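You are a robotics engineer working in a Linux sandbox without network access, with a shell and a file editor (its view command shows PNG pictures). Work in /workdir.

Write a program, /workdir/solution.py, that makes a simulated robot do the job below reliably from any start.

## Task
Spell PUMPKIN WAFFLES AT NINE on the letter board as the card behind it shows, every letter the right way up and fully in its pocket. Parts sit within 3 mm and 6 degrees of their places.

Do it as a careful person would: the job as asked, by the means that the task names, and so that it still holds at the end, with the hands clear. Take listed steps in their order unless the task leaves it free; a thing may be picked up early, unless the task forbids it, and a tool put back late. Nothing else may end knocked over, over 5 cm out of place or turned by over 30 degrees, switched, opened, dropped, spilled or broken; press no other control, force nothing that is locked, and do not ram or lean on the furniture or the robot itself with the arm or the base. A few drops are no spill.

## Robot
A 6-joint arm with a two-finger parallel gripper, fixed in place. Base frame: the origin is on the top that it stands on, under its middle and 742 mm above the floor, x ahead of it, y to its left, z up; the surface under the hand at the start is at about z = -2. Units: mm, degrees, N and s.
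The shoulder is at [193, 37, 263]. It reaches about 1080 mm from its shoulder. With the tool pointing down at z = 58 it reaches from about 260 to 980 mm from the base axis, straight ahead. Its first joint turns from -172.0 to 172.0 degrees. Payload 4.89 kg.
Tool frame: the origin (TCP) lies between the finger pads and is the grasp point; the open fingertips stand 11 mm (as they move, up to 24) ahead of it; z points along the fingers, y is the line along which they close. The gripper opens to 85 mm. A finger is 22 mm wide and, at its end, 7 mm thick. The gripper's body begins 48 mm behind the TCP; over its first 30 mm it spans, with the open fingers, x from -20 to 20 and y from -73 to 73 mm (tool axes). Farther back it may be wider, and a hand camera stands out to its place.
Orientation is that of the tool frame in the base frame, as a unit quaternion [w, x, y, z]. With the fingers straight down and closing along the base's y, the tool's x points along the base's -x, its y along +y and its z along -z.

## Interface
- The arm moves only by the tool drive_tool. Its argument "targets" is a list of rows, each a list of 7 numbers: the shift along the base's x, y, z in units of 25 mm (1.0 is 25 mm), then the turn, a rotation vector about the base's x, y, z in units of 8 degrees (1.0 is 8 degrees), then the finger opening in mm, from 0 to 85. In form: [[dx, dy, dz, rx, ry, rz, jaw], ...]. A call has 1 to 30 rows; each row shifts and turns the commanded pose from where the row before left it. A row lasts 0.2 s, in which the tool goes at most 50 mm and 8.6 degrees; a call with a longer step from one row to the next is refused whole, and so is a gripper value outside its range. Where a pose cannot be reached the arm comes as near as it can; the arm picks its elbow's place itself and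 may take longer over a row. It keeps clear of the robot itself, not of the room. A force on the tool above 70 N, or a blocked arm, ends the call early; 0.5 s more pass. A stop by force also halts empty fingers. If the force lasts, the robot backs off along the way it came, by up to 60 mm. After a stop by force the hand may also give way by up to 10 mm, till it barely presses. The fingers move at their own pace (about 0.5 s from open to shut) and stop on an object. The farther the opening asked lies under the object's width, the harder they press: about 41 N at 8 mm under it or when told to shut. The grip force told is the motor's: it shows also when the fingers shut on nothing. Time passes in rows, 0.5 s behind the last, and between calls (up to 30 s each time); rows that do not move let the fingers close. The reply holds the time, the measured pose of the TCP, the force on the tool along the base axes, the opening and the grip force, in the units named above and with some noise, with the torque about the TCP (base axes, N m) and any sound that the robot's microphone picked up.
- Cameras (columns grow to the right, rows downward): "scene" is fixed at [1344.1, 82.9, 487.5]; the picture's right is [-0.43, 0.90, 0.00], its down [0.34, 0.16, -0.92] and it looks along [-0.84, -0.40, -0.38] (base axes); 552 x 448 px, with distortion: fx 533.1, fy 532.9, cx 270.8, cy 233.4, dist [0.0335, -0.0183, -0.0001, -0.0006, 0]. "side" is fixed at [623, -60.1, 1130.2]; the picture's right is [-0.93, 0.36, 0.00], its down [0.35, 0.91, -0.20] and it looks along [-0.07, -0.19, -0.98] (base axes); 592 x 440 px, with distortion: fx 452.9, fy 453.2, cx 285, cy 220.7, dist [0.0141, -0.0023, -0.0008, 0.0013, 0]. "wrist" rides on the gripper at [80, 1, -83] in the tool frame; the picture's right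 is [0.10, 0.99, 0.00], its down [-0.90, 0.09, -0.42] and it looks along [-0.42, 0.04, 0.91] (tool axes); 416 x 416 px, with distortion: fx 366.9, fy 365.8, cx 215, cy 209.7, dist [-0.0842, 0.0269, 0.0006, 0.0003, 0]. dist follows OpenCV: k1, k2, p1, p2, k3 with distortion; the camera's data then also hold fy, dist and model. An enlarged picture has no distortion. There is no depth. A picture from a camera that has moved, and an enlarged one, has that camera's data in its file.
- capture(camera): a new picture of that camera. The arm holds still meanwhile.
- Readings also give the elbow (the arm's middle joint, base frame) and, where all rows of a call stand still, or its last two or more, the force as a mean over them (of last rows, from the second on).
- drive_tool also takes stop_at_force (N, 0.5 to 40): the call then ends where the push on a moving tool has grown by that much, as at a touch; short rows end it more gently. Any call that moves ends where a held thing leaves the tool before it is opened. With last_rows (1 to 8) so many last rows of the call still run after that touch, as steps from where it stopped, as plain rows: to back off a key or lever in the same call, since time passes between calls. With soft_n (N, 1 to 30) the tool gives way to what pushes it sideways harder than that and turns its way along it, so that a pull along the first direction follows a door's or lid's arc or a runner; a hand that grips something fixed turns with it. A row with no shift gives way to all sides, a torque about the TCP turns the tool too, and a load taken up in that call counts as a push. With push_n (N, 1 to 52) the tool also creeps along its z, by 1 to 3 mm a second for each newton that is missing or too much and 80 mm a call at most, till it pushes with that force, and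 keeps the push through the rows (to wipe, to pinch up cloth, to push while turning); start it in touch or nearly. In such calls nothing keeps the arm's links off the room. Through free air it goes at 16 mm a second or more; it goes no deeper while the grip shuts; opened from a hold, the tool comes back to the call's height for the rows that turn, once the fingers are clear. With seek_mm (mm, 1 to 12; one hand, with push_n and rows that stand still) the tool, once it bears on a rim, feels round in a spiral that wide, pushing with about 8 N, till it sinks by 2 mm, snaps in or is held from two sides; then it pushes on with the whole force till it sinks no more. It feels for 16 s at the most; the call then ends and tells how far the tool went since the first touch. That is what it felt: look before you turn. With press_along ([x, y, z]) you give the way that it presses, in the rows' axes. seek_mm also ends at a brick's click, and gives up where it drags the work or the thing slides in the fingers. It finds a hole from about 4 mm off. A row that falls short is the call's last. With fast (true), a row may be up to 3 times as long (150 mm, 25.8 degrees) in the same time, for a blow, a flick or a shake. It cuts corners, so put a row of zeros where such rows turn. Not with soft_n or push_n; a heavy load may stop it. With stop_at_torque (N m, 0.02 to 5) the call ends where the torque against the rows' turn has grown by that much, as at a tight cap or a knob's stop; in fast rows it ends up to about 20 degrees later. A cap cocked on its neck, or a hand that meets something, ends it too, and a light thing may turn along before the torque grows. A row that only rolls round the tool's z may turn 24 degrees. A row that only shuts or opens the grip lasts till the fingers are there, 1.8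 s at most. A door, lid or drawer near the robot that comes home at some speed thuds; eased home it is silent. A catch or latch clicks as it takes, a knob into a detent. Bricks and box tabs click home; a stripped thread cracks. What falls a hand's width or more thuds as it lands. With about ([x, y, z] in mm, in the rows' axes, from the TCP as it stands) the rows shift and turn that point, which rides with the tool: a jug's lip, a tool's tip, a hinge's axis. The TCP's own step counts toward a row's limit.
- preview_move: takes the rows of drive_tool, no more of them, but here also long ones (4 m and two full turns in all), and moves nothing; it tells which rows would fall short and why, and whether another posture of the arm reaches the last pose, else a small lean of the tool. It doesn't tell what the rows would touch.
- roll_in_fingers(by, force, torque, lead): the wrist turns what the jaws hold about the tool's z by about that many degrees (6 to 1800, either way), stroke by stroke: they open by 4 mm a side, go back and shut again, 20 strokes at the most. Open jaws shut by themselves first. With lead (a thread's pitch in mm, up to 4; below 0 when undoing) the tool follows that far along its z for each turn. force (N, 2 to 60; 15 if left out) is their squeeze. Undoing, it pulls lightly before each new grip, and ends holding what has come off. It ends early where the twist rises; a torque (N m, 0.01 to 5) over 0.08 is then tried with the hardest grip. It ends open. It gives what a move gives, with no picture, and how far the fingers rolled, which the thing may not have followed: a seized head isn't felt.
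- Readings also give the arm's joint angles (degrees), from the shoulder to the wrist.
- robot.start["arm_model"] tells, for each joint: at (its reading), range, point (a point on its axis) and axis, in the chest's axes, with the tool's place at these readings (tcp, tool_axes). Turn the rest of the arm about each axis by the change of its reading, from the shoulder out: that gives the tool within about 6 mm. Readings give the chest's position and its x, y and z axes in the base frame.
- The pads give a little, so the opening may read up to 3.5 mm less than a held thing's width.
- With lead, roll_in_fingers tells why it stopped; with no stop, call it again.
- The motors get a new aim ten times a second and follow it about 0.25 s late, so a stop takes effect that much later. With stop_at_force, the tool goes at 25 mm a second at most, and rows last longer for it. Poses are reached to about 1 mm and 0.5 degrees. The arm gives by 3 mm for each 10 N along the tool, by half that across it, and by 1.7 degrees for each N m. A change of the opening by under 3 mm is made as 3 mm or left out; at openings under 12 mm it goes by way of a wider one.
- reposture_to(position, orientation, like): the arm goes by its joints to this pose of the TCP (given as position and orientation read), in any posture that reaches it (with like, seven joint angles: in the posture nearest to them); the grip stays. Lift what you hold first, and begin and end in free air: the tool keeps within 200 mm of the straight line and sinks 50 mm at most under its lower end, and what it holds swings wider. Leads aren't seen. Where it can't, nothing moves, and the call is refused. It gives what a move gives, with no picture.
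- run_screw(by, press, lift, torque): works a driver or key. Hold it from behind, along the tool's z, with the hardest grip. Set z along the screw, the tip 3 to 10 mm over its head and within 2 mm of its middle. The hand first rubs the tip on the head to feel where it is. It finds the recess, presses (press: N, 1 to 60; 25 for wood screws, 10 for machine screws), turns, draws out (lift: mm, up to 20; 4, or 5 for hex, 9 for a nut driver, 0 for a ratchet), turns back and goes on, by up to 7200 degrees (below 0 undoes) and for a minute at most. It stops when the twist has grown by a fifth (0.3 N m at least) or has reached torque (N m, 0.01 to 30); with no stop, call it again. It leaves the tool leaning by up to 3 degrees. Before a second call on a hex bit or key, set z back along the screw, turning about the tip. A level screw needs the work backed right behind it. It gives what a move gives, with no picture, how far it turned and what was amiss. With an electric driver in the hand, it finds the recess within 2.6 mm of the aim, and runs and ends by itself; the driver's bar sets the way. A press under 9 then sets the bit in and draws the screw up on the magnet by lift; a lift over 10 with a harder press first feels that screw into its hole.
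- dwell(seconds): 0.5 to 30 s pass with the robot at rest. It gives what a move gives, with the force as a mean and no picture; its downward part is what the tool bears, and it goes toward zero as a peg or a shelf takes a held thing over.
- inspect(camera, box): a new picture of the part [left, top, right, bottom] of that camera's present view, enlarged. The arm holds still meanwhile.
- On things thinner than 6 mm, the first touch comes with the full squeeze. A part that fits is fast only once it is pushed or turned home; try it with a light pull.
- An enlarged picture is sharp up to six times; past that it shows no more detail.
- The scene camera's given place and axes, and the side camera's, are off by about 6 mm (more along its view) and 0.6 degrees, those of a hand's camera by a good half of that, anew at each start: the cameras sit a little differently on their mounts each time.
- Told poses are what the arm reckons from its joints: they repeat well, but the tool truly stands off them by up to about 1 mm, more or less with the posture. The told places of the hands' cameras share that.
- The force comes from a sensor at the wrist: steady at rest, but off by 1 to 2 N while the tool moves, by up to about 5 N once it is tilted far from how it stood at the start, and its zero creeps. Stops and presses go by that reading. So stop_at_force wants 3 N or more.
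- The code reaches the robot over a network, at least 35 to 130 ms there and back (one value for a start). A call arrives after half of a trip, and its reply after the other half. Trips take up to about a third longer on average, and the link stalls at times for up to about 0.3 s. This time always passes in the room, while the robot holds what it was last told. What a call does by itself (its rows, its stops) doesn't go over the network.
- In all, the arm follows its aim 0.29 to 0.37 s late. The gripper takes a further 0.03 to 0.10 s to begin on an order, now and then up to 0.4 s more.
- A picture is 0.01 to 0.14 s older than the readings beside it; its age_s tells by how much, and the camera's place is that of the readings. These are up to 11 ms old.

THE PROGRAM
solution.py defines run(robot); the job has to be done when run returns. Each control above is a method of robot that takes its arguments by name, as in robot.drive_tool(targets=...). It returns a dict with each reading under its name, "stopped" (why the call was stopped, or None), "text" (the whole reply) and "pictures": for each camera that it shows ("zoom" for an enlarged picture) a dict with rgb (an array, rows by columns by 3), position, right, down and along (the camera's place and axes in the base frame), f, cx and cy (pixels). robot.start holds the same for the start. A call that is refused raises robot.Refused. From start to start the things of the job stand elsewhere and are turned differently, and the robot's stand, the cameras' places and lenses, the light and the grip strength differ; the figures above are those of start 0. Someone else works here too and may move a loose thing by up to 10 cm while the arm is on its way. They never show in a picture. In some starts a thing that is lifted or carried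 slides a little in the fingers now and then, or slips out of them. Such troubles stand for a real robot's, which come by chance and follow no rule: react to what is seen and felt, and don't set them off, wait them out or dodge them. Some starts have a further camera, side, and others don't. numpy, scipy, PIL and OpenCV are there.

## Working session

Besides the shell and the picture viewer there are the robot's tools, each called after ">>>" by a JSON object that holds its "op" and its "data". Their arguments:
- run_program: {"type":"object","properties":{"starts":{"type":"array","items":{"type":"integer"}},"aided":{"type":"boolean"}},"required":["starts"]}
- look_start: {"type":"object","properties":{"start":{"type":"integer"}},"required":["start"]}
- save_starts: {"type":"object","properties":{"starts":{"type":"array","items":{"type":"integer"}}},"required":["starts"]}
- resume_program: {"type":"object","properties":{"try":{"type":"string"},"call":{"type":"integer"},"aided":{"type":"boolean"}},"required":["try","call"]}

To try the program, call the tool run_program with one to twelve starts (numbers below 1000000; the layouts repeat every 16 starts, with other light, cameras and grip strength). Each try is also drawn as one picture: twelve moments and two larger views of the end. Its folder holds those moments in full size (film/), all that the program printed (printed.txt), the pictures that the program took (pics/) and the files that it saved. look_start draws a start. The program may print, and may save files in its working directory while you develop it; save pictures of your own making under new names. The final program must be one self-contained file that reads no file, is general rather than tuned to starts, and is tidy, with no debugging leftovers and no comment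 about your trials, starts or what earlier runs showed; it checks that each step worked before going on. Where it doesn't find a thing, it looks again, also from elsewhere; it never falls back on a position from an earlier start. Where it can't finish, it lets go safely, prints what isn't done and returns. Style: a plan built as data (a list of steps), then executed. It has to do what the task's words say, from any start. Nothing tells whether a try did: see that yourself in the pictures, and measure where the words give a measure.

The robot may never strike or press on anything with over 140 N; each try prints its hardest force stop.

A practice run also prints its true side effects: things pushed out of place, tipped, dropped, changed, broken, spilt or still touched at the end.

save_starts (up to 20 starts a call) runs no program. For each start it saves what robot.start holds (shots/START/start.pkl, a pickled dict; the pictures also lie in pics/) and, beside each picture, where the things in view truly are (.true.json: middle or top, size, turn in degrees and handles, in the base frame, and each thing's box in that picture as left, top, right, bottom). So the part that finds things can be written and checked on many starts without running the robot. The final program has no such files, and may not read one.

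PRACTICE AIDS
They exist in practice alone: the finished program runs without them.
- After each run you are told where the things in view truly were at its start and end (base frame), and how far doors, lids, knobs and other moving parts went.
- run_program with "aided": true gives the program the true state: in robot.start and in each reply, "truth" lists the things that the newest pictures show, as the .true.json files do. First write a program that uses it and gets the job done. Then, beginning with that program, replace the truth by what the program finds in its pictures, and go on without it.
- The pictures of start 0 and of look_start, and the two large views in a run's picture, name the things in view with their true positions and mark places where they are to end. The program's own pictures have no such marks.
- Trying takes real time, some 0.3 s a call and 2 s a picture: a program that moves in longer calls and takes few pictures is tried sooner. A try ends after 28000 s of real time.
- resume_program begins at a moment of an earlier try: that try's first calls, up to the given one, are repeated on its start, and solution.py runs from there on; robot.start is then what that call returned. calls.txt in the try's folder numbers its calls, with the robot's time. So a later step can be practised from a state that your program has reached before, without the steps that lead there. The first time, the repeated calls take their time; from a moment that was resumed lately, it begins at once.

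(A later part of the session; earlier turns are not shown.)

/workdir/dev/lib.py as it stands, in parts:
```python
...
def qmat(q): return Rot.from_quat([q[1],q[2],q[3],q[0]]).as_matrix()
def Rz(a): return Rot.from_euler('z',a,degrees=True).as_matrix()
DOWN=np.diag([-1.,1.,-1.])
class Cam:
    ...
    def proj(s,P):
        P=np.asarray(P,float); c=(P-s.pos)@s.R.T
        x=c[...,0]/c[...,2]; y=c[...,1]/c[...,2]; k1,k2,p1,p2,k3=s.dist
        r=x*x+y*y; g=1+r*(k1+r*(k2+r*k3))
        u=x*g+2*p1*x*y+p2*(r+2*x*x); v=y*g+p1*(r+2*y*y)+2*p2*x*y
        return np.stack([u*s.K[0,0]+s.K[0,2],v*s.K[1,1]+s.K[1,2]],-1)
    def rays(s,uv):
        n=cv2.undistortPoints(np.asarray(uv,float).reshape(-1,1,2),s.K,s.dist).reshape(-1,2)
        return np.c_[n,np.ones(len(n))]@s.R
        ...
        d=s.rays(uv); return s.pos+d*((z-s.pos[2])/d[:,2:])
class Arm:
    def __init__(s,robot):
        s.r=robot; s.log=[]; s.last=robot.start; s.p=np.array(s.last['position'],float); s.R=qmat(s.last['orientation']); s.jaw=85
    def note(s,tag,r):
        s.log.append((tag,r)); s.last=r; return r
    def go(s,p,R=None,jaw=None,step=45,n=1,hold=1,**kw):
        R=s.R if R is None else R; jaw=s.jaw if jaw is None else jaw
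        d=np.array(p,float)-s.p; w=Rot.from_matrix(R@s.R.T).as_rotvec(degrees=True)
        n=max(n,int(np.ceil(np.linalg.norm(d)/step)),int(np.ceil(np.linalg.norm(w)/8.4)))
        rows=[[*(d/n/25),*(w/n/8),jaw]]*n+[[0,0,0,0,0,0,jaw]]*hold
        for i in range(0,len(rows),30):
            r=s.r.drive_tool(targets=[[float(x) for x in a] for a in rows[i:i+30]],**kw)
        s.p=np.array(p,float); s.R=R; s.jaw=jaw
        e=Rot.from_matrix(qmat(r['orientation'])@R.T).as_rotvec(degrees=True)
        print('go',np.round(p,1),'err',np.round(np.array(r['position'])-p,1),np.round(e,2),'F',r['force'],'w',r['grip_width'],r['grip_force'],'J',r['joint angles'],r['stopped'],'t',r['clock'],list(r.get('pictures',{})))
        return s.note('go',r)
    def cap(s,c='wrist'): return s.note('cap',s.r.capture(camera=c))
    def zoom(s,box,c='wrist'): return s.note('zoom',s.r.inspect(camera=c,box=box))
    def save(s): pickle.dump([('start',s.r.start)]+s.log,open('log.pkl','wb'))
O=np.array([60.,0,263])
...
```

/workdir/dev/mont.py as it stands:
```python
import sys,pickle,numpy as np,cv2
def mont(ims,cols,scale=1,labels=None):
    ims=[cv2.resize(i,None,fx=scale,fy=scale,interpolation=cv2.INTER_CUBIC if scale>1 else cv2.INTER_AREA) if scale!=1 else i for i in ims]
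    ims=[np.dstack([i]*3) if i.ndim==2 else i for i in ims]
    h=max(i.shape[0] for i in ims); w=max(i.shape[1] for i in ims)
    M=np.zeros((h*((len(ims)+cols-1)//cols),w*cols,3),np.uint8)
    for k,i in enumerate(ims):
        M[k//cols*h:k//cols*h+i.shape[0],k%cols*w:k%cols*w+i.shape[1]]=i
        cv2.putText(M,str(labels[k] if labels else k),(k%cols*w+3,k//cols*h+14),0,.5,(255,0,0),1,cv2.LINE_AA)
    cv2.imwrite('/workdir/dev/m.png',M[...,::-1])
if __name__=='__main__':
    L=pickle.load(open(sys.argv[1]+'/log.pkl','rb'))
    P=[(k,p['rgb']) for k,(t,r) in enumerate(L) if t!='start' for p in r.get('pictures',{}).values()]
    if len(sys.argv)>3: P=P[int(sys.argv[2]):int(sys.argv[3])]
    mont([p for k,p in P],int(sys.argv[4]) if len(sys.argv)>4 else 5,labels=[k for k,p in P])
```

View /workdir/dev/m.png

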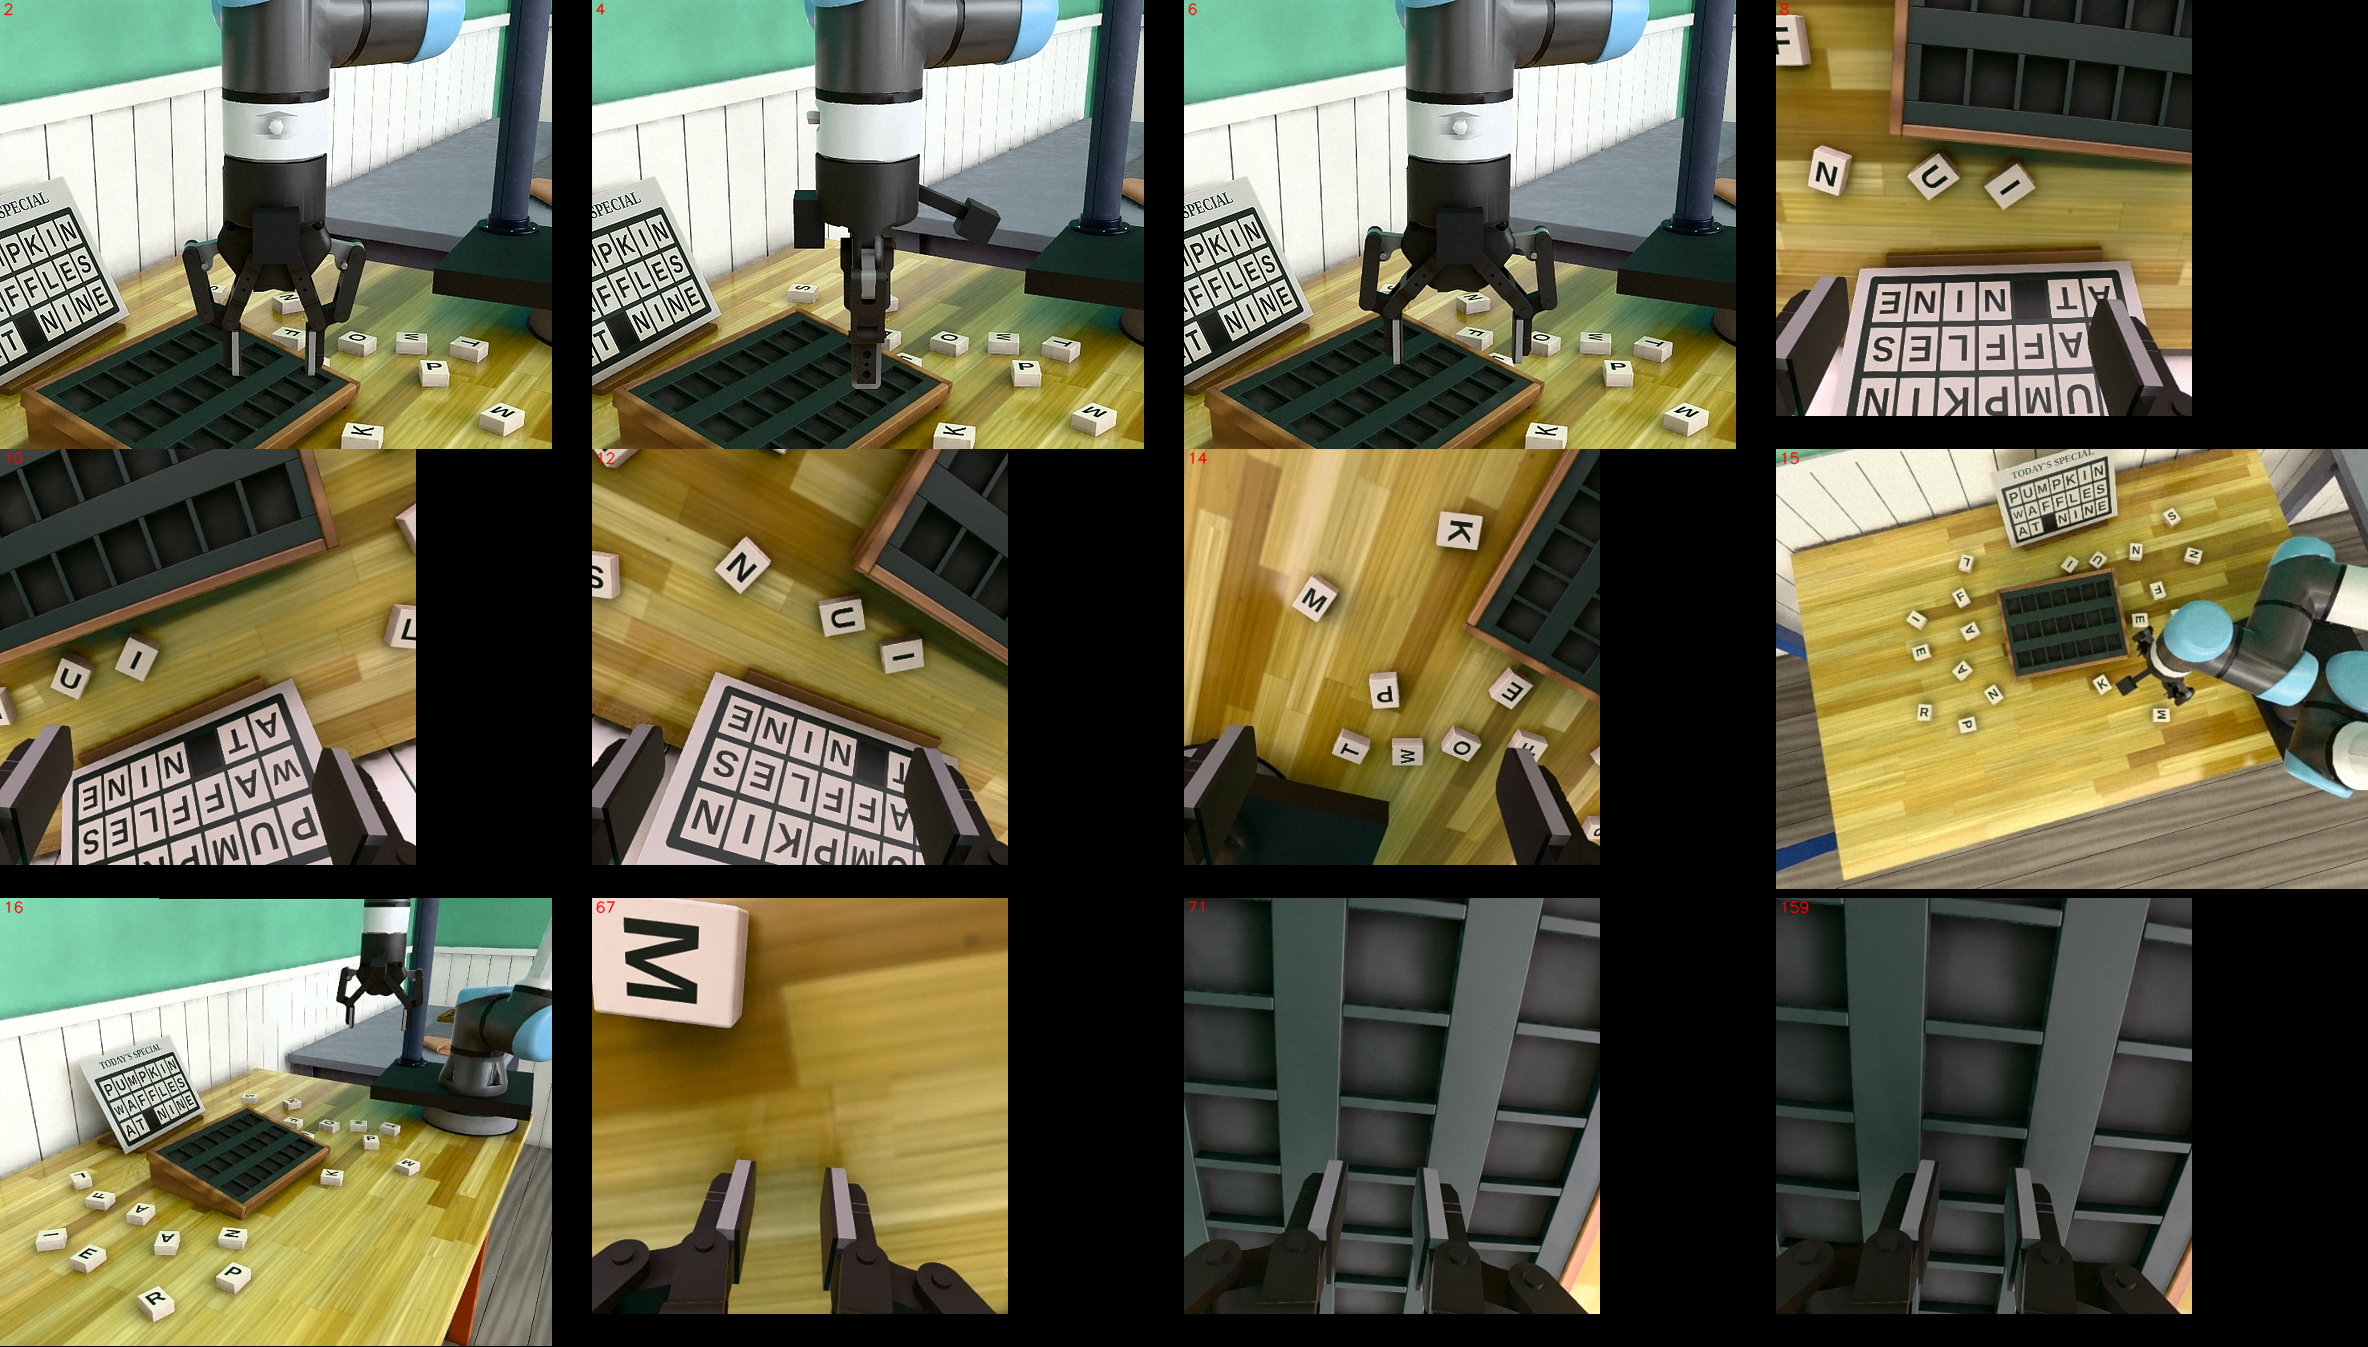

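```bash
cd /workdir; cat > dev/q1.py <<'EOF'
import sys; sys.path.insert(0,'dev')
from lib import *
np.set_printoptions(suppress=True,linewidth=200,precision=3)
def ik6(p,R):
    z=R[:,2]; W2=p-242*z; d=W2-O; rho=np.hypot(*d[:2])
    a=np.arctan2(d[1],d[0])-np.arcsin(134/rho); e=np.array([np.cos(a),np.sin(a),0]); l=np.array([-e[1],e[0],0])
    k=np.cross(l,z); k/=np.linalg.norm(k); W1=W2+100*k; r=(W1-O)@e; h=W1[2]-O[2]; D=np.hypot(r,h)
    c=(D*D-425**2-392**2)/(2*425*392)
    j2=np.pi/2-np.arctan2(h,r)-np.arccos((425**2+D*D-392**2)/(2*425*D)); j3=np.arccos(c)
    return np.degrees([a,j2,j3,j2+j3+np.arctan2(-k[2],-k@e),np.arccos(z@l),np.arctan2(np.cross(k,R[:,0])@z,k@R[:,0])])
L=[]
for d in ('004','005','006'): L+=pickle.load(open(f'runs/{d}_start0/log.pkl','rb'))
# mount
Ms=[];prev=None;D=[]
for t,r in L:
    if 'position' in r: prev=r
    for n,p in r.get('pictures',{}).items():
        if n=='wrist':
            c=Cam(p); R=qmat(prev['orientation']); Ms.append(np.r_[R.T@(c.pos-prev['position']),Rot.from_matrix(R.T@c.R.T).as_rotvec(degrees=True)]); D.append((c,prev))
Ms=np.array(Ms); print(Ms.mean(0),Ms.std(0)); m=Ms.mean(0); RM=Rot.from_rotvec(m[3:],degrees=True).as_matrix()
J=np.array([ik6(np.array(r['position']),c.R.T@RM.T) for c,r in D]); Jr=np.array([np.array(r['joint angles'])[[0,1,3,4,5,6]] for c,r in D])
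print(len(J),(J-Jr).mean(0),(J-Jr).std(0))
qs=np.arange(.05,.3,.00002)
for j in range(6):
    A=np.abs(np.exp(2j*np.pi*J[:,j][None]/qs[:,None]).mean(1)); i=A.argmax(); print(j,qs[i],A[i],np.radians(qs[i]))
L=pickle.load(open('runs/006_start0/log.pkl','rb'))
for t,r in L[17:62]: print(r['position'],r['orientation'],r['joint angles'])
EOF
python3 dev/q1.py
```

```text
[ 79.642   2.166 -82.51  -20.269 -18.52   82.695] [0.166 0.169 0.157 0.063 0.056 0.052]
63 [-0.033 -0.003  0.029  0.027 -0.052 -0.036] [0.034 0.039 0.042 0.061 0.033 0.039]
0 0.061699999999999526 0.3702046030180496 0.001076868148480493
1 0.07049999999999917 0.3968620592502608 0.001230457122655988
2 0.10311999999999784 0.3566579408188425 0.001799783524656515
3 0.2661799999999912 0.3822107638629937 0.004645717402958353
4 0.2519399999999918 0.25620061311502523 0.00439718251747437
5 0.12249999999999704 0.39563999522144155 0.002138028333693002
[400.1, -150.0, 199.3] [-0.001, 0.824, 0.567, -0.002] [-44.8, -8.2, 0.0, 136.3, 127.9, 90.2, 66.2]
[400.1, -150.0, 199.5] [-0.001, 0.824, 0.566, -0.002] [-44.8, -8.3, 0.0, 136.3, 127.9, 90.1, 66.2]
[400.1, -150.0, 199.5] [-0.001, 0.824, 0.566, -0.002] [-44.8, -8.3, 0.0, 136.3, 127.9, 90.1, 66.2]
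[400.1, -150.0, 199.5] [-0.001, 0.824, 0.566, -0.002] [-44.8, -8.3, 0.0, 136.3, 127.9, 90.1, 66.2]
[400.1, -150.0, 199.5] [-0.001, 0.824, 0.566, -0.002] [-44.8, -8.3, 0.0, 136.3, 127.9, 90.1, 66.2]
[400.1, -150.0, 199.5] [-0.001, 0.824, 0.566, -0.002] [-44.8, -8.3, 0.0, 136.3, 127.9, 90.1, 66.2]
[400.1, -150.0, 199.5] [-0.001, 0.824, 0.566, -0.002] [-44.8, -8.3, 0.0, 136.3, 127.9, 90.1, 66.2]
[400.1, -150.0, 199.5] [-0.001, 0.824, 0.566, -0.002] [-44.8, -8.3, 0.0, 136.3, 127.9, 90.1, 66.2]
[400.1, -150.0, 199.5] [-0.001, 0.824, 0.566, -0.002] [-44.8, -8.3, 0.0, 136.3, 127.9, 90.1, 66.2]
[400.1, -150.0, 199.5] [-0.001, 0.824, 0.566, -0.002] [-44.8, -8.3, 0.0, 136.3, 127.9, 90.1, 66.2]
[400.1, -150.0, 199.5] [-0.001, 0.824, 0.566, -0.002] [-44.8, -8.3, 0.0, 136.3, 127.9, 90.1, 66.2]
[400.1, -150.0, 199.5] [-0.001, 0.824, 0.566, -0.002] [-44.8, -8.3, 0.0, 136.3, 127.9, 90.1, 66.2]
[400.1, -150.0, 199.5] [-0.001, 0.824, 0.566, -0.002] [-44.8, -8.3, 0.0, 136.3, 127.9, 90.1, 66.2]
[400.1, -150.0, 199.5] [-0.001, 0.824, 0.566, -0.002] [-44.8, -8.3, 0.0, 136.3, 127.9, 90.1, 66.2]
[401.0, -149.6, 199.5] [-0.001, 0.824, 0.566, -0.002] [-44.7, -8.1, 0.0, 136.2, 127.9, 90.2, 66.4]
[400.9, -149.6, 199.5] [-0.001, 0.824, 0.566, -0.002] [-44.7, -8.1, 0.0, 136.2, 127.9, 90.1, 66.4]
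[400.9, -149.6, 199.5] [-0.001, 0.824, 0.566, -0.002] [-44.7, -8.1, 0.0, 136.2, 127.9, 90.1, 66.4]
[400.9, -149.6, 199.5] [-0.001, 0.824, 0.566, -0.002] [-44.7, -8.1, 0.0, 136.2, 127.9, 90.1, 66.4]
[400.9, -149.6, 199.5] [-0.001, 0.824, 0.566, -0.002] [-44.7, -8.1, 0.0, 136.2, 127.9, 90.1, 66.4]
[400.9, -149.6, 199.5] [-0.001, 0.824, 0.566, -0.002] [-44.7, -8.1, 0.0, 136.2, 127.9, 90.1, 66.4]
[400.4, -148.7, 199.6] [-0.001, 0.824, 0.566, -0.002] [-44.6, -8.3, 0.0, 136.4, 127.9, 90.1, 66.5]
[400.4, -148.8, 199.6] [-0.001, 0.824, 0.566, -0.002] [-44.6, -8.3, 0.0, 136.4, 127.9, 90.1, 66.5]
[400.4, -148.8, 199.6] [-0.001, 0.824, 0.566, -0.002] [-44.6, -8.3, 0.0, 136.4, 127.9, 90.1, 66.5]
[400.4, -148.8, 199.6] [-0.001, 0.824, 0.566, -0.002] [-44.6, -8.3, 0.0, 136.4, 127.9, 90.1, 66.5]
[401.0, -149.5, 199.4] [-0.001, 0.824, 0.566, -0.002] [-44.7, -8.1, 0.0, 136.2, 128.0, 90.1, 66.4]
[401.0, -149.5, 199.4] [-0.001, 0.824, 0.566, -0.002] [-44.7, -8.1, 0.0, 136.3, 128.0, 90.1, 66.4]
[401.0, -149.5, 199.4] [-0.001, 0.824, 0.566, -0.002] [-44.7, -8.1, 0.0, 136.3, 128.0, 90.1, 66.4]
[401.0, -149.5, 199.4] [-0.001, 0.824, 0.566, -0.002] [-44.7, -8.1, 0.0, 136.3, 128.0, 90.1, 66.4]
[401.0, -149.8, 194.3] [-0.001, 0.824, 0.566, -0.002] [-44.7, -7.5, 0.0, 136.7, 129.0, 90.1, 66.4]
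[401.2, -149.8, 189.3] [-0.001, 0.824, 0.566, -0.002] [-44.7, -6.8, 0.0, 137.1, 130.1, 90.1, 66.4]
[400.8, -149.6, 184.0] [-0.001, 0.824, 0.566, -0.002] [-44.7, -6.2, 0.0, 137.5, 131.2, 90.1, 66.4]
[401.0, -149.7, 179.5] [-0.001, 0.824, 0.566, -0.002] [-44.7, -5.6, 0.0, 137.9, 132.2, 90.1, 66.4]
[401.0, -149.7, 174.5] [-0.001, 0.824, 0.566, -0.002] [-44.7, -4.9, 0.0, 138.3, 133.3, 90.1, 66.4]
[401.3, -149.7, 169.6] [-0.001, 0.824, 0.566, -0.002] [-44.7, -4.1, 0.0, 138.7, 134.4, 90.1, 66.4]
[401.0, -149.6, 174.6] [-0.001, 0.824, 0.566, -0.002] [-44.7, -4.9, 0.0, 138.3, 133.3, 90.1, 66.4]
[400.9, -149.5, 179.7] [-0.001, 0.824, 0.566, -0.002] [-44.7, -5.6, 0.0, 138.0, 132.2, 90.1, 66.4]
[401.4, -150.4, 185.1] [-0.001, 0.824, 0.566, -0.002] [-44.7, -6.2, 0.0, 137.4, 131.1, 90.1, 66.3]
[401.4, -150.4, 189.0] [-0.001, 0.824, 0.566, -0.002] [-44.7, -6.7, 0.0, 137.1, 130.2, 90.1, 66.3]
[401.2, -150.5, 194.1] [-0.001, 0.824, 0.566, -0.002] [-44.7, -7.4, 0.0, 136.7, 129.1, 90.1, 66.4]
[401.1, -150.2, 199.0] [-0.001, 0.824, 0.566, -0.002] [-44.7, -8.0, 0.0, 136.2, 128.1, 90.1, 66.4]
[403.4, -150.4, 198.9] [-0.001, 0.824, 0.566, -0.002] [-44.5, -7.7, 0.0, 136.0, 128.1, 90.1, 66.6]
[406.2, -149.9, 199.5] [-0.001, 0.824, 0.566, -0.002] [-44.1, -7.3, 0.0, 135.6, 128.1, 90.1, 67.0]
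[404.1, -150.0, 199.7] [-0.001, 0.824, 0.566, -0.002] [-44.4, -7.6, 0.0, 135.8, 128.0, 90.1, 66.7]
[400.9, -150.4, 199.6] [-0.001, 0.824, 0.566, -0.002] [-44.8, -8.1, 0.0, 136.2, 128.0, 90.1, 66.3]
[354.4, -77.5, 60.3] [-0.001, 0.824, 0.566, -0.002] [-40.7, 10.1, 0.0, 155.2, 165.1, 90.1, 70.4]
```

```bash
cd /workdir; python3 - <<'EOF'
s=open('dev/lib.py').read()
s=s.replace("rows=[[*(d/n/25),*(w/n/8),jaw]]*n+","rows=[[*(q/25),*(w/n/8),jaw] for q in np.diff(np.round(np.outer(np.arange(n+1),d)/n,1),axis=0)]+")
s=s.replace("        print('go'","        if s.verbose: print('go'").replace("class Arm:\n","class Arm:\n    verbose=False\n")
open('dev/lib.py','w').write(s)
EOF
cat dev/lib.py > solution.py; cat >> solution.py <<'EOF'
def run(robot):
    a=Arm(robot)
    B=Rz(170.31)@Rot.from_euler('xy',[11.94,.11],degrees=True).as_matrix(); bo=np.array([499.31,-371.64,48.45])
    def raw(d,jaw=None,n=1,**kw):
        r=robot.drive_tool(targets=[[*map(float,q/25),0,0,0,a.jaw if jaw is None else jaw] for q in np.diff(np.round(np.outer(np.arange(n+1),d)/n,1),axis=0)],**kw); a.note('raw',r); return r
    try:
        a.go([400,-150,200],Rz(-111)@DOWN,jaw=50); a.go([354,-78,80])
        for i in range(3):
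            t=[t for t in a.cap()['truth'] if 'letter m' in t['name']][0]; print(t)
            p=np.array([t['centre'][0]+.6,t['centre'][1]+.3,31]); R=Rz(t['yaw'])@DOWN
            a.go(p+[0,0,25*(2-i)],R)
        r=a.go(a.p,jaw=25); g=np.array(a.last['position']); a.cap(); print('grip',g,r['grip_width'])
        if r['grip_width']<35: return
        a.go([354.6,-77.7,150]); a.go([450,-300,150],Rz(-50)@DOWN)
        R=B@Rz(180)@DOWN; h=g[2]+2   # TCP above the tile's bottom
        def hover(u,v,z): return bo+B@[u,v,z+h]
        a.go(hover(0,0,20),R); a.cap()
        loc=lambda r:((np.array(r['position'])-bo)@B-[0,0,h]).round(1)
        def sync(r): a.p=np.array(r['position'])
        for u,v in [(0,0),(.5,0),(1,0),(1.5,0),(2.5,0),(-.5,0),(-1,0),(-1.5,0),(0,.5),(0,1),(0,1.5),(0,-.5),(0,-1),(0,-1.5)]:
            a.go(hover(u,v,3),hold=0); l0=loc(a.last); t=a.last['clock']
            r=raw(B@[0,0,-14],n=7,stop_at_force=6)
            print('TRY',(u,v),l0,'->',loc(r),(np.array(r['force'])@B).round(1),r['moment'],(r['stopped'] or '')[:16],round(r['clock']-t,1),r['grip_width'])
            sync(r); a.go(hover(*loc(r)[:2],8),hold=0)
        a.cap()
        for u,v in [(1.5,0),(-1.5,1.5),(0,-2.5),(1,1),(-2,-1)]:
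            a.go(hover(u,v,2),hold=0); r=raw(B@[0,0,-14],n=7,stop_at_force=4); l0=loc(a.last); t=a.last['clock']
            r=raw([0,0,0],n=3,push_n=8,seek_mm=4)
            print('SEEK',(u,v),l0,'->',loc(r),(np.array(r['force'])@B).round(1),r['stopped'],r['clock']-t,r.get('mean force'),r['orientation'])
            sync(r); a.go(hover(*loc(r)[:2],8),hold=0); a.cap()
        a.go(hover(0,0,3),hold=0); r=raw(B@[0,0,-14],n=7,stop_at_force=5); print(loc(r)); a.cap()
        if loc(r)[2]>-4: r=raw([0,0,0],n=3,push_n=8,seek_mm=4); print(loc(r))
        for d in ([1,0,0],[0,1,0]):
          for s in (1,1,1,-1,-1,-1,-1,-1,-1,1,1,1):
            r=raw(B@d*s); print('SIDE',loc(r),(np.array(r['force'])@B).round(1))
        raw([0,0,0],jaw=48,n=2); a.jaw=48; raw(B@[0,0,40]); a.cap(); a.zoom([150,200,350,330],'scene')
    finally: a.save()
EOF
```

```text
(no output)
```

>>> {"op": "run_program", "data": {"starts": [0], "aided": true}}

```text
start 0: the program ran to its end; ended at 172 s after 114 calls; force stops 0; side effects: none; picture: runs/007_start0/film.png
truly, at the start (base frame, mm): letter p tile middle [810.0, -227.0, 7.0], turned 83.0 degrees; letter u tile middle [348.0, -514.0, 7.0], turned -58.0 degrees; letter m tile middle [354.0, -78.0, 7.0], turned -111.0 degrees; letter p tile middle [264.0, -178.0, 7.0], turned 111.0 degrees; letter k tile middle [462.0, -201.0, 7.0], turned -170.0 degrees; letter i tile middle [421.0, -530.0, 7.0], turned -57.0 degrees; letter n tile middle [107.0, -436.0, 7.0], turned 53.0 degrees; letter w tile middle [182.0, -231.0, 7.0], turned 16.0 degrees; letter a tile middle [778.0, -362.0, 7.0], turned -67.0 degrees; letter f tile middle [719.0, -548.0, 7.0], turned -171.0 degrees; letter f tile middle [234.0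, -380.0, 7.0], turned -5.0 degrees; letter l tile middle [675.0, -634.0, 7.0], turned -34.0 degrees; letter e tile middle [308.0, -323.0, 7.0], turned 73.0 degrees; letter s tile middle [116.0, -557.0, 7.0], turned -169.0 degrees; letter a tile middle [726.0, -453.0, 7.0], turned -83.0 degrees; letter t tile middle [170.0, -158.0, 7.0], turned -10.0 degrees
truly, at the end (base frame, mm): letter p tile middle [810.0, -227.0, 7.0], turned 83.0 degrees; letter u tile middle [348.0, -514.0, 7.0], turned -58.0 degrees; letter m tile middle [501.0, -368.0, 55.0], turned -11.0 degrees; letter p tile middle [264.0, -178.0, 7.0], turned 111.0 degrees; letter k tile middle [462.0, -201.0, 7.0], turned -170.0 degrees; letter i tile middle [421.0, -530.0, 7.0], turned -57.0 degrees; letter n tile middle [107.0, -436.0, 7.0], turned 53.0 degrees; letter w tile middle [182.0, -231.0, 7.0], turned 16.0 degrees; letter a tile middle [778.0, -362.0, 7.0], turned -67.0 degrees; letter f tile middle [719.0, -548.0, 7.0], turned -171.0 degrees; letter f tile middle [234.0, -380.0, 7.0], turned -5.0 degrees; letter l tile middle [675.0, -634.0, 7.0], turned -34.0 degrees; letter e tile middle [308.0, -323.0, 7.0], turned 73.0 degrees; letter s tile middle [116.0, -557.0, 7.0], turned -169.0 degrees; letter a tile middle [726.0, -453.0, 7.0], turned -83.0 degrees; letter t tile middle [170.0, -158.0, 7.0], turned -10.0 degrees
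> [ 0.2  0.7 -6.9] [-0.5  0.5  1.5] [0.21, 0.02, -0.04] stopped in row 7 2.0 39.9
TRY (0, 1.5) [0.2 2.3 3.2] -> [-0.5  2.2  0.1] [-0.2  0.5  1.1] [0.12, 0.03, -0.02] stopped in row 5 1.5 39.9
TRY (0, -0.5) [ 0.2 -0.2  2.4] -> [ 0.4 -0.4 -6.9] [0.2 0.8 1.7] [0.05, -0.05, 0.02] stopped in row 7 2.1 39.9
TRY (0, -1) [-0.1 -1.   2.9] -> [ 0.2 -0.  -6.8] [-0.4  1.   1.4] [0.0, 0.04, -0.03] stopped in row 7 2.2 39.9
TRY (0, -1.5) [-0.8 -2.3  2.6] -> [-0.6 -2.3 -0.1] [0.4 1.1 1.1] [0.15, -0.08, 0.01] stopped in row 4 1.5 39.9
SEEK (1.5, 0) [ 1.8 -0.5 -0.1] -> [ 0.   0.5 -7.1] [0.1 0.8 1.3] stopped in row 3: it sank and bears again, or is held from two sides; the commanded pose is now the measured one 2.5999999999999943 [0.64, 0.81, 5.99] [-0.005, 0.086, 0.991, -0.104]
SEEK (-1.5, 1.5) [-1.5  2.2 -0.1] -> [ 0.1  1.7 -7.3] [-0.1  0.9  0.8] stopped in row 3: it sank and bears again, or is held from two sides; the commanded pose is now the measured one 5.400000000000006 [-0.18, 1.72, 7.29] [-0.004, 0.082, 0.991, -0.104]
SEEK (0, -2.5) [ 0.1 -2.2 -0.5] -> [ 0.1  0.7 -7.4] [0.4 1.1 1.3] stopped in row 3: it sank and bears again, or is held from two sides; the commanded pose is now the measured one 4.699999999999989 [-0.98, 0.46, 7.13] [-0.004, 0.086, 0.991, -0.105]
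SEEK (1, 1) [ 0.4  1.7 -7.2] -> [ 8.2  9.7 -9.2] [-9.   2.7  8.4] None 14.900000000000006 [1.02, 0.78, 8.08] [0.001, 0.09, 0.99, -0.105]
SEEK (-2, -1) [ 1.5 -2.  -2.4] -> [ 1.7 -3.1 -2.2] [0.2 3.1 9.1] None 17.299999999999997 [0.18, 0.61, 8.39] [-0.003, 0.094, 0.99, -0.105]
[-1.  -0.8 -2.1]
[-0.9 -1.7 -2.4]
SIDE [-0.6 -1.9 -2.3] [-1.6  2.   7.3]
SIDE [-0.2 -2.1 -2.1] [-1.6  1.8  7.3]
SIDE [ 0.5 -2.  -2.1] [-1.6  0.9  7.6]
SIDE [ 0.4 -2.  -2.1] [1.5 1.6 8.6]
SIDE [ 0.3 -2.  -2. ] [0.7 2.2 8.1]
SIDE [-1.1 -1.8 -2.2] [1.8 0.7 8.7]
SIDE [-2.  -1.6 -2.3] [2.  2.2 8.5]
SIDE [-2.9 -2.1 -2.2] [1.2 2.  7.9]
SIDE [-4.6 -1.7 -2.6] [1.4 1.3 7.5]
SIDE [-4.3 -1.7 -2.6] [-1.8  1.7  6.8]
SIDE [-3.4 -1.9 -2.3] [-2.3  0.9  7.8]
SIDE [-2.1 -1.9 -2.4] [-2.4  0.8  7.7]
SIDE [-1.6 -1.4 -2.4] [-1.7 -0.7  8.3]
SIDE [-1.9 -0.7 -2.2] [-0.8  0.   8.2]
SIDE [-1.6  0.7 -2.2] [-1.4 -0.6  8.8]
SIDE [-1.3  0.6 -2.2] [-2.1  1.7  7.3]
SIDE [-1.2 -0.  -2.2] [-0.3  2.6  6.9]
SIDE [-1.2 -0.8 -2.3] [-0.4  2.7  7. ]
SIDE [-1.1 -2.9 -2.3] [-0.3  2.9  6.7]
SIDE [-1.1 -3.3 -2.3] [-0.6  3.1  7.5]
SIDE [-1.7 -4.6 -2.2] [-0.4  2.7  7.2]
SIDE [-1.6 -4.6 -2.3] [-0.2 -0.3  8.5]
SIDE [-2.  -3.9 -2.4] [-0.4  0.3  8.6]
SIDE [-1.7 -2.5 -2.3] [-1.4  0.1  9. ]
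```

```bash
cd /workdir; head -16 runs/007_start0/printed.txt | cut -c1-200; python3 dev/mont.py runs/007_start0 3 20 5
```

```text
{'name': 'letter m tile', 'centre': [354.0, -78.0, 7.0], 'size': [32.0, 40.0, 18.0], 'yaw': -111.0, 'tilt': 0, 'foot_top_z': [-2.0, 16.0]}
{'name': 'letter m tile', 'centre': [354.0, -78.0, 7.0], 'size': [32.0, 40.0, 18.0], 'yaw': -111.0, 'tilt': 0, 'foot_top_z': [-2.0, 16.0]}
{'name': 'letter m tile', 'centre': [354.0, -78.0, 7.0], 'size': [32.0, 40.0, 18.0], 'yaw': -111.0, 'tilt': 0, 'foot_top_z': [-2.0, 16.0]}
grip [354.3 -77.5  31.5] 39.9
TRY (0, 0) [-0.1  0.2  2.8] -> [-0.3 -0.  -6.8] [0.3 1.  0.7] [0.12, -0.07, 0.0] stopped in row 7 2.1 39.9
TRY (0.5, 0) [1.1 0.1 3. ] -> [ 0.4  0.4 -6.8] [0.4 1.  0.9] [0.09, -0.13, 0.03] stopped in row 7 2.1 39.9
TRY (1, 0) [ 1.8 -0.1  3.1] -> [ 0.5 -0.1 -6.8] [-0.5  1.3  1.4] [0.15, -0.08, 0.01] stopped in row 7 2.2 39.9
TRY (1.5, 0) [2.3 0.1 2.5] -> [ 2.3 -0.2  0.1] [0.3 1.  1.3] [0.15, -0.09, 0.02] stopped in row 4 1.3 39.9
TRY (2.5, 0) [2.6 0.1 2.6] -> [ 2.4  0.3 -0.1] [-0.   1.1  1.8] [0.18, 0.01, 0.02] stopped in row 4 1.5 39.9
TRY (-0.5, 0) [-0.5 -0.5  3.1] -> [-0.4 -0.3 -6.7] [0.4 0.3 1.7] [0.08, -0.05, 0.01] stopped in row 7 2.2 39.9
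TRY (-1, 0) [-1.   0.1  3.4] -> [-0.6  0.3 -1. ] [0.3 0.6 0.8] [0.13, 0.04, 0.0] stopped in row 4 1.4 39.9
TRY (-1.5, 0) [-2. -0.  3.] -> [-1.9 -0.7  0. ] [0.2 1.  0.9] [0.15, -0.03, 0.01] stopped in row 5 1.5 39.9
TRY (0, 0.5) [-0.1  0.9  2.7] -> [-0.1  0.7 -6.8] [0.3 0.5 1.3] [0.16, -0.03, 0.0] stopped in row 7 2.1 39.9
TRY (0, 1) [0.2 1.4 3.1] -> [ 0.2  0.7 -6.9] [-0.5  0.5  1.5] [0.21, 0.02, -0.04] stopped in row 7 2.0 39.9
TRY (0, 1.5) [0.2 2.3 3.2] -> [-0.5  2.2  0.1] [-0.2  0.5  1.1] [0.12, 0.03, -0.02] stopped in row 5 1.5 39.9
TRY (0, -0.5) [ 0.2 -0.2  2.4] -> [ 0.4 -0.4 -6.9] [0.2 0.8 1.7] [0.05, -0.05, 0.02] stopped in row 7 2.1 39.9
```

View /workdir/dev/m.png

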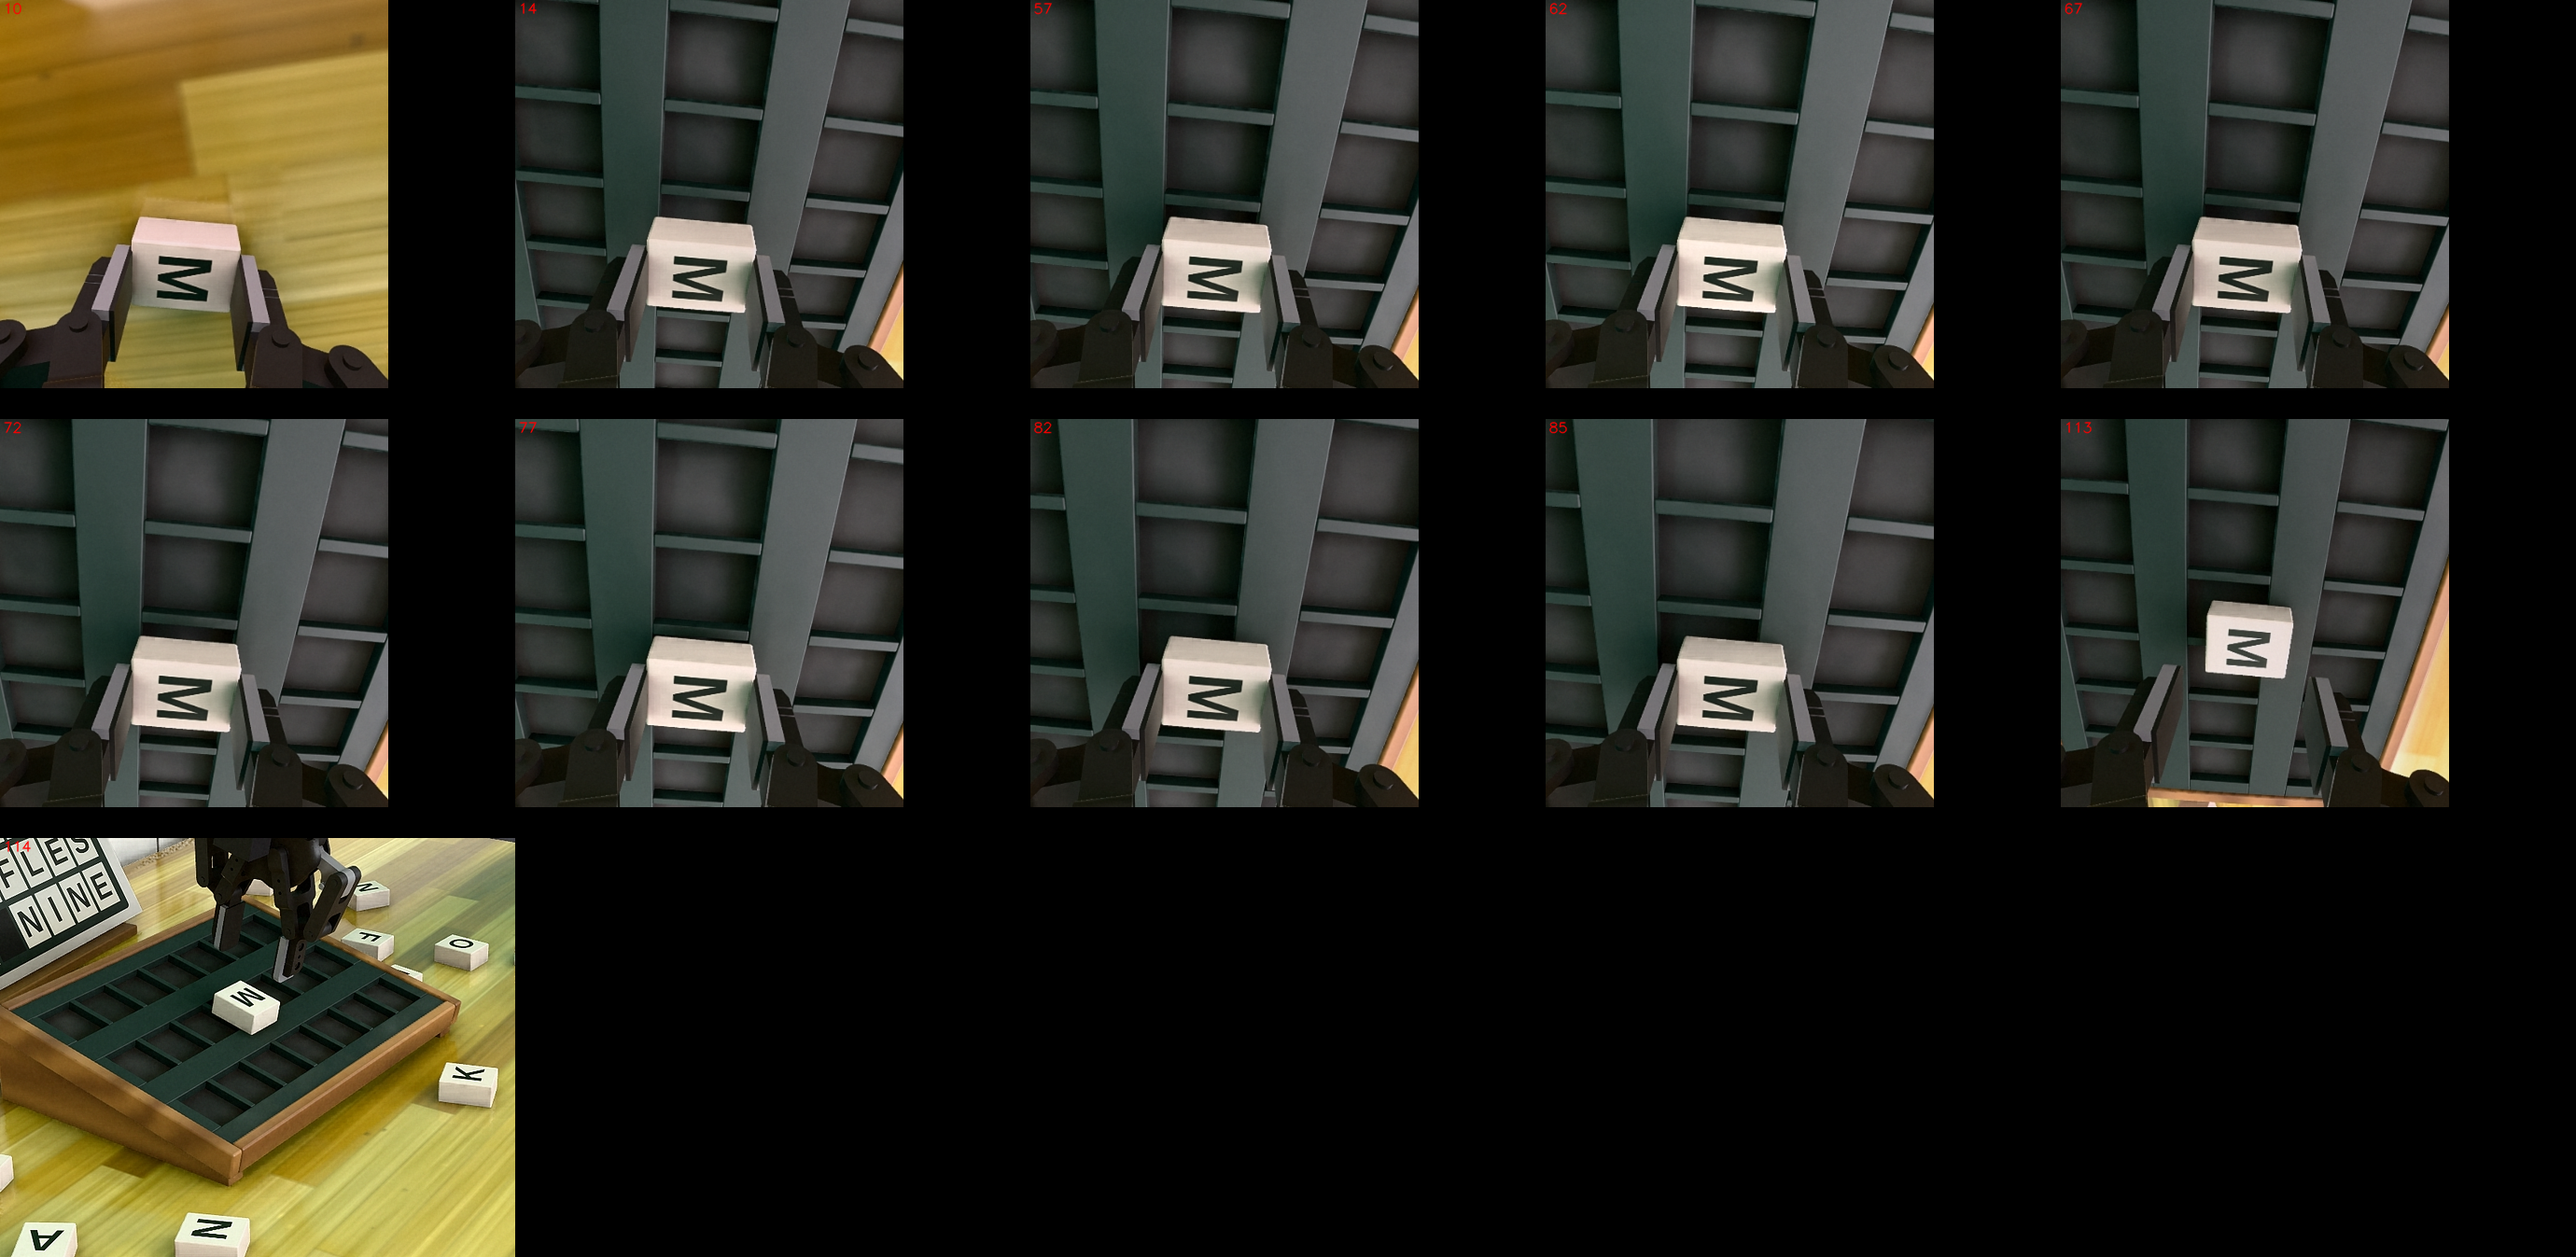

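```bash
cd /workdir; cat > dev/c1.py <<'EOF'
import sys,copy; sys.path.insert(0,'dev')
from lib import *; from mont import mont
from scipy.optimize import minimize
np.set_printoptions(suppress=True,linewidth=200,precision=2)
L=pickle.load(open('runs/006_start0/log.pkl','rb')); x0=np.load('dev/x0.npy')
def cor(c,h):
    d=copy.copy(c); d.pos=c.pos+h[:3]@c.R; d.R=Rot.from_rotvec(h[3:6],degrees=True).as_matrix().T@c.R; return d
C={k:Cam(list(L[k][1]['pictures'].values())[0]) for k in (2,8,10,12,14,15,16)}
for k in (8,10,12,14): C[k]=cor(C[k],x0[6:12])
def tri(obs):
    A=np.zeros((3,3));b=np.zeros(3)
    for k,uv in obs:
        d=C[k].rays([uv])[0]; d/=np.linalg.norm(d); M=np.eye(3)-np.outer(d,d); A+=M; b+=M@C[k].pos
    return np.linalg.solve(A,b)
p1=tri([(8,(84,269)),(12,(124,225))]); p2=tri([(8,(354,261)),(10,(293,232))]); print(p1,p2,np.linalg.norm(p1-p2))
o=(p1+p2)/2; yaw=np.degrees(np.arctan2(*(p1-p2)[1::-1])); print(o,yaw)
def rect(c,x,res=1,U=(-170,170),V=(-30,240)):
    R=Rz(x[3])@Rot.from_euler('x',x[4],degrees=True).as_matrix(); u,v=np.meshgrid(np.arange(*U,res),np.arange(V[1],V[0],-res))
    uv=c.proj(np.array(x[:3])+u[...,None]*R[:,0]+v[...,None]*R[:,1]).astype(np.float32)
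    return cv2.remap(c.rgb,uv[...,0],uv[...,1],cv2.INTER_CUBIC)
def cost(y):
    x=[o[0],y[0],o[2],y[1],y[2]]
    G=[cv2.GaussianBlur(rect(C[k],x,1,(-90,90),(10,120)).astype(np.float32)[...,1],(0,0),2) for k in (8,10,12)]
    return -sum(np.corrcoef(G[i].ravel(),G[j].ravel())[0,1] for i in range(3) for j in range(i))
r=min((minimize(cost,s,method='Nelder-Mead',options=dict(initial_simplex=np.array(s)+np.r_[np.zeros((1,3)),np.eye(3)*2])) for s in ([o[1],yaw,50],[o[1],yaw,60],[o[1],yaw,68])),key=lambda r:r.fun); print(r.x,r.fun)
x=[o[0],r.x[0],o[2],r.x[1],r.x[2]]
def top(c,z,X,Y,res):
    u,v=np.meshgrid(np.arange(*X,res),np.arange(Y[1],Y[0],-res)); uv=c.proj(np.dstack([u,v,u*0+z])).astype(np.float32)
    return cv2.remap(c.rgb,uv[...,0],uv[...,1],cv2.INTER_CUBIC)
S=[pickle.load(open(f'shots/{i}/start.pkl','rb'))['pictures'] for i in (15,11)]
mont([rect(C[8],x,.5),rect(C[12],x,.5),rect(C[16],x,.5),top(Cam(S[0]['side']),92,(-300,380),(-300,240),1),top(Cam(S[1]['side']),98,(-300,380),(-300,240),1),top(C[12],-2,(200,540),(-770,-500),.5)],3)
print(tri([(14,(205,351)),(16,(371,195))]),tri([(14,(204,381)),(16,(371,178))]))
EOF
python3 dev/c1.py
```

```text
[ 251.89 -616.94   12.81] [ 550.24 -629.88   11.73] 298.63835825758264
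[ 401.07 -623.41   12.27] 177.51526408454512
[-622.97  177.38   61.18] -2.791694734415506
[ 189.68 -208.19  102.13] [ 193.31 -208.71  143.5 ]
```

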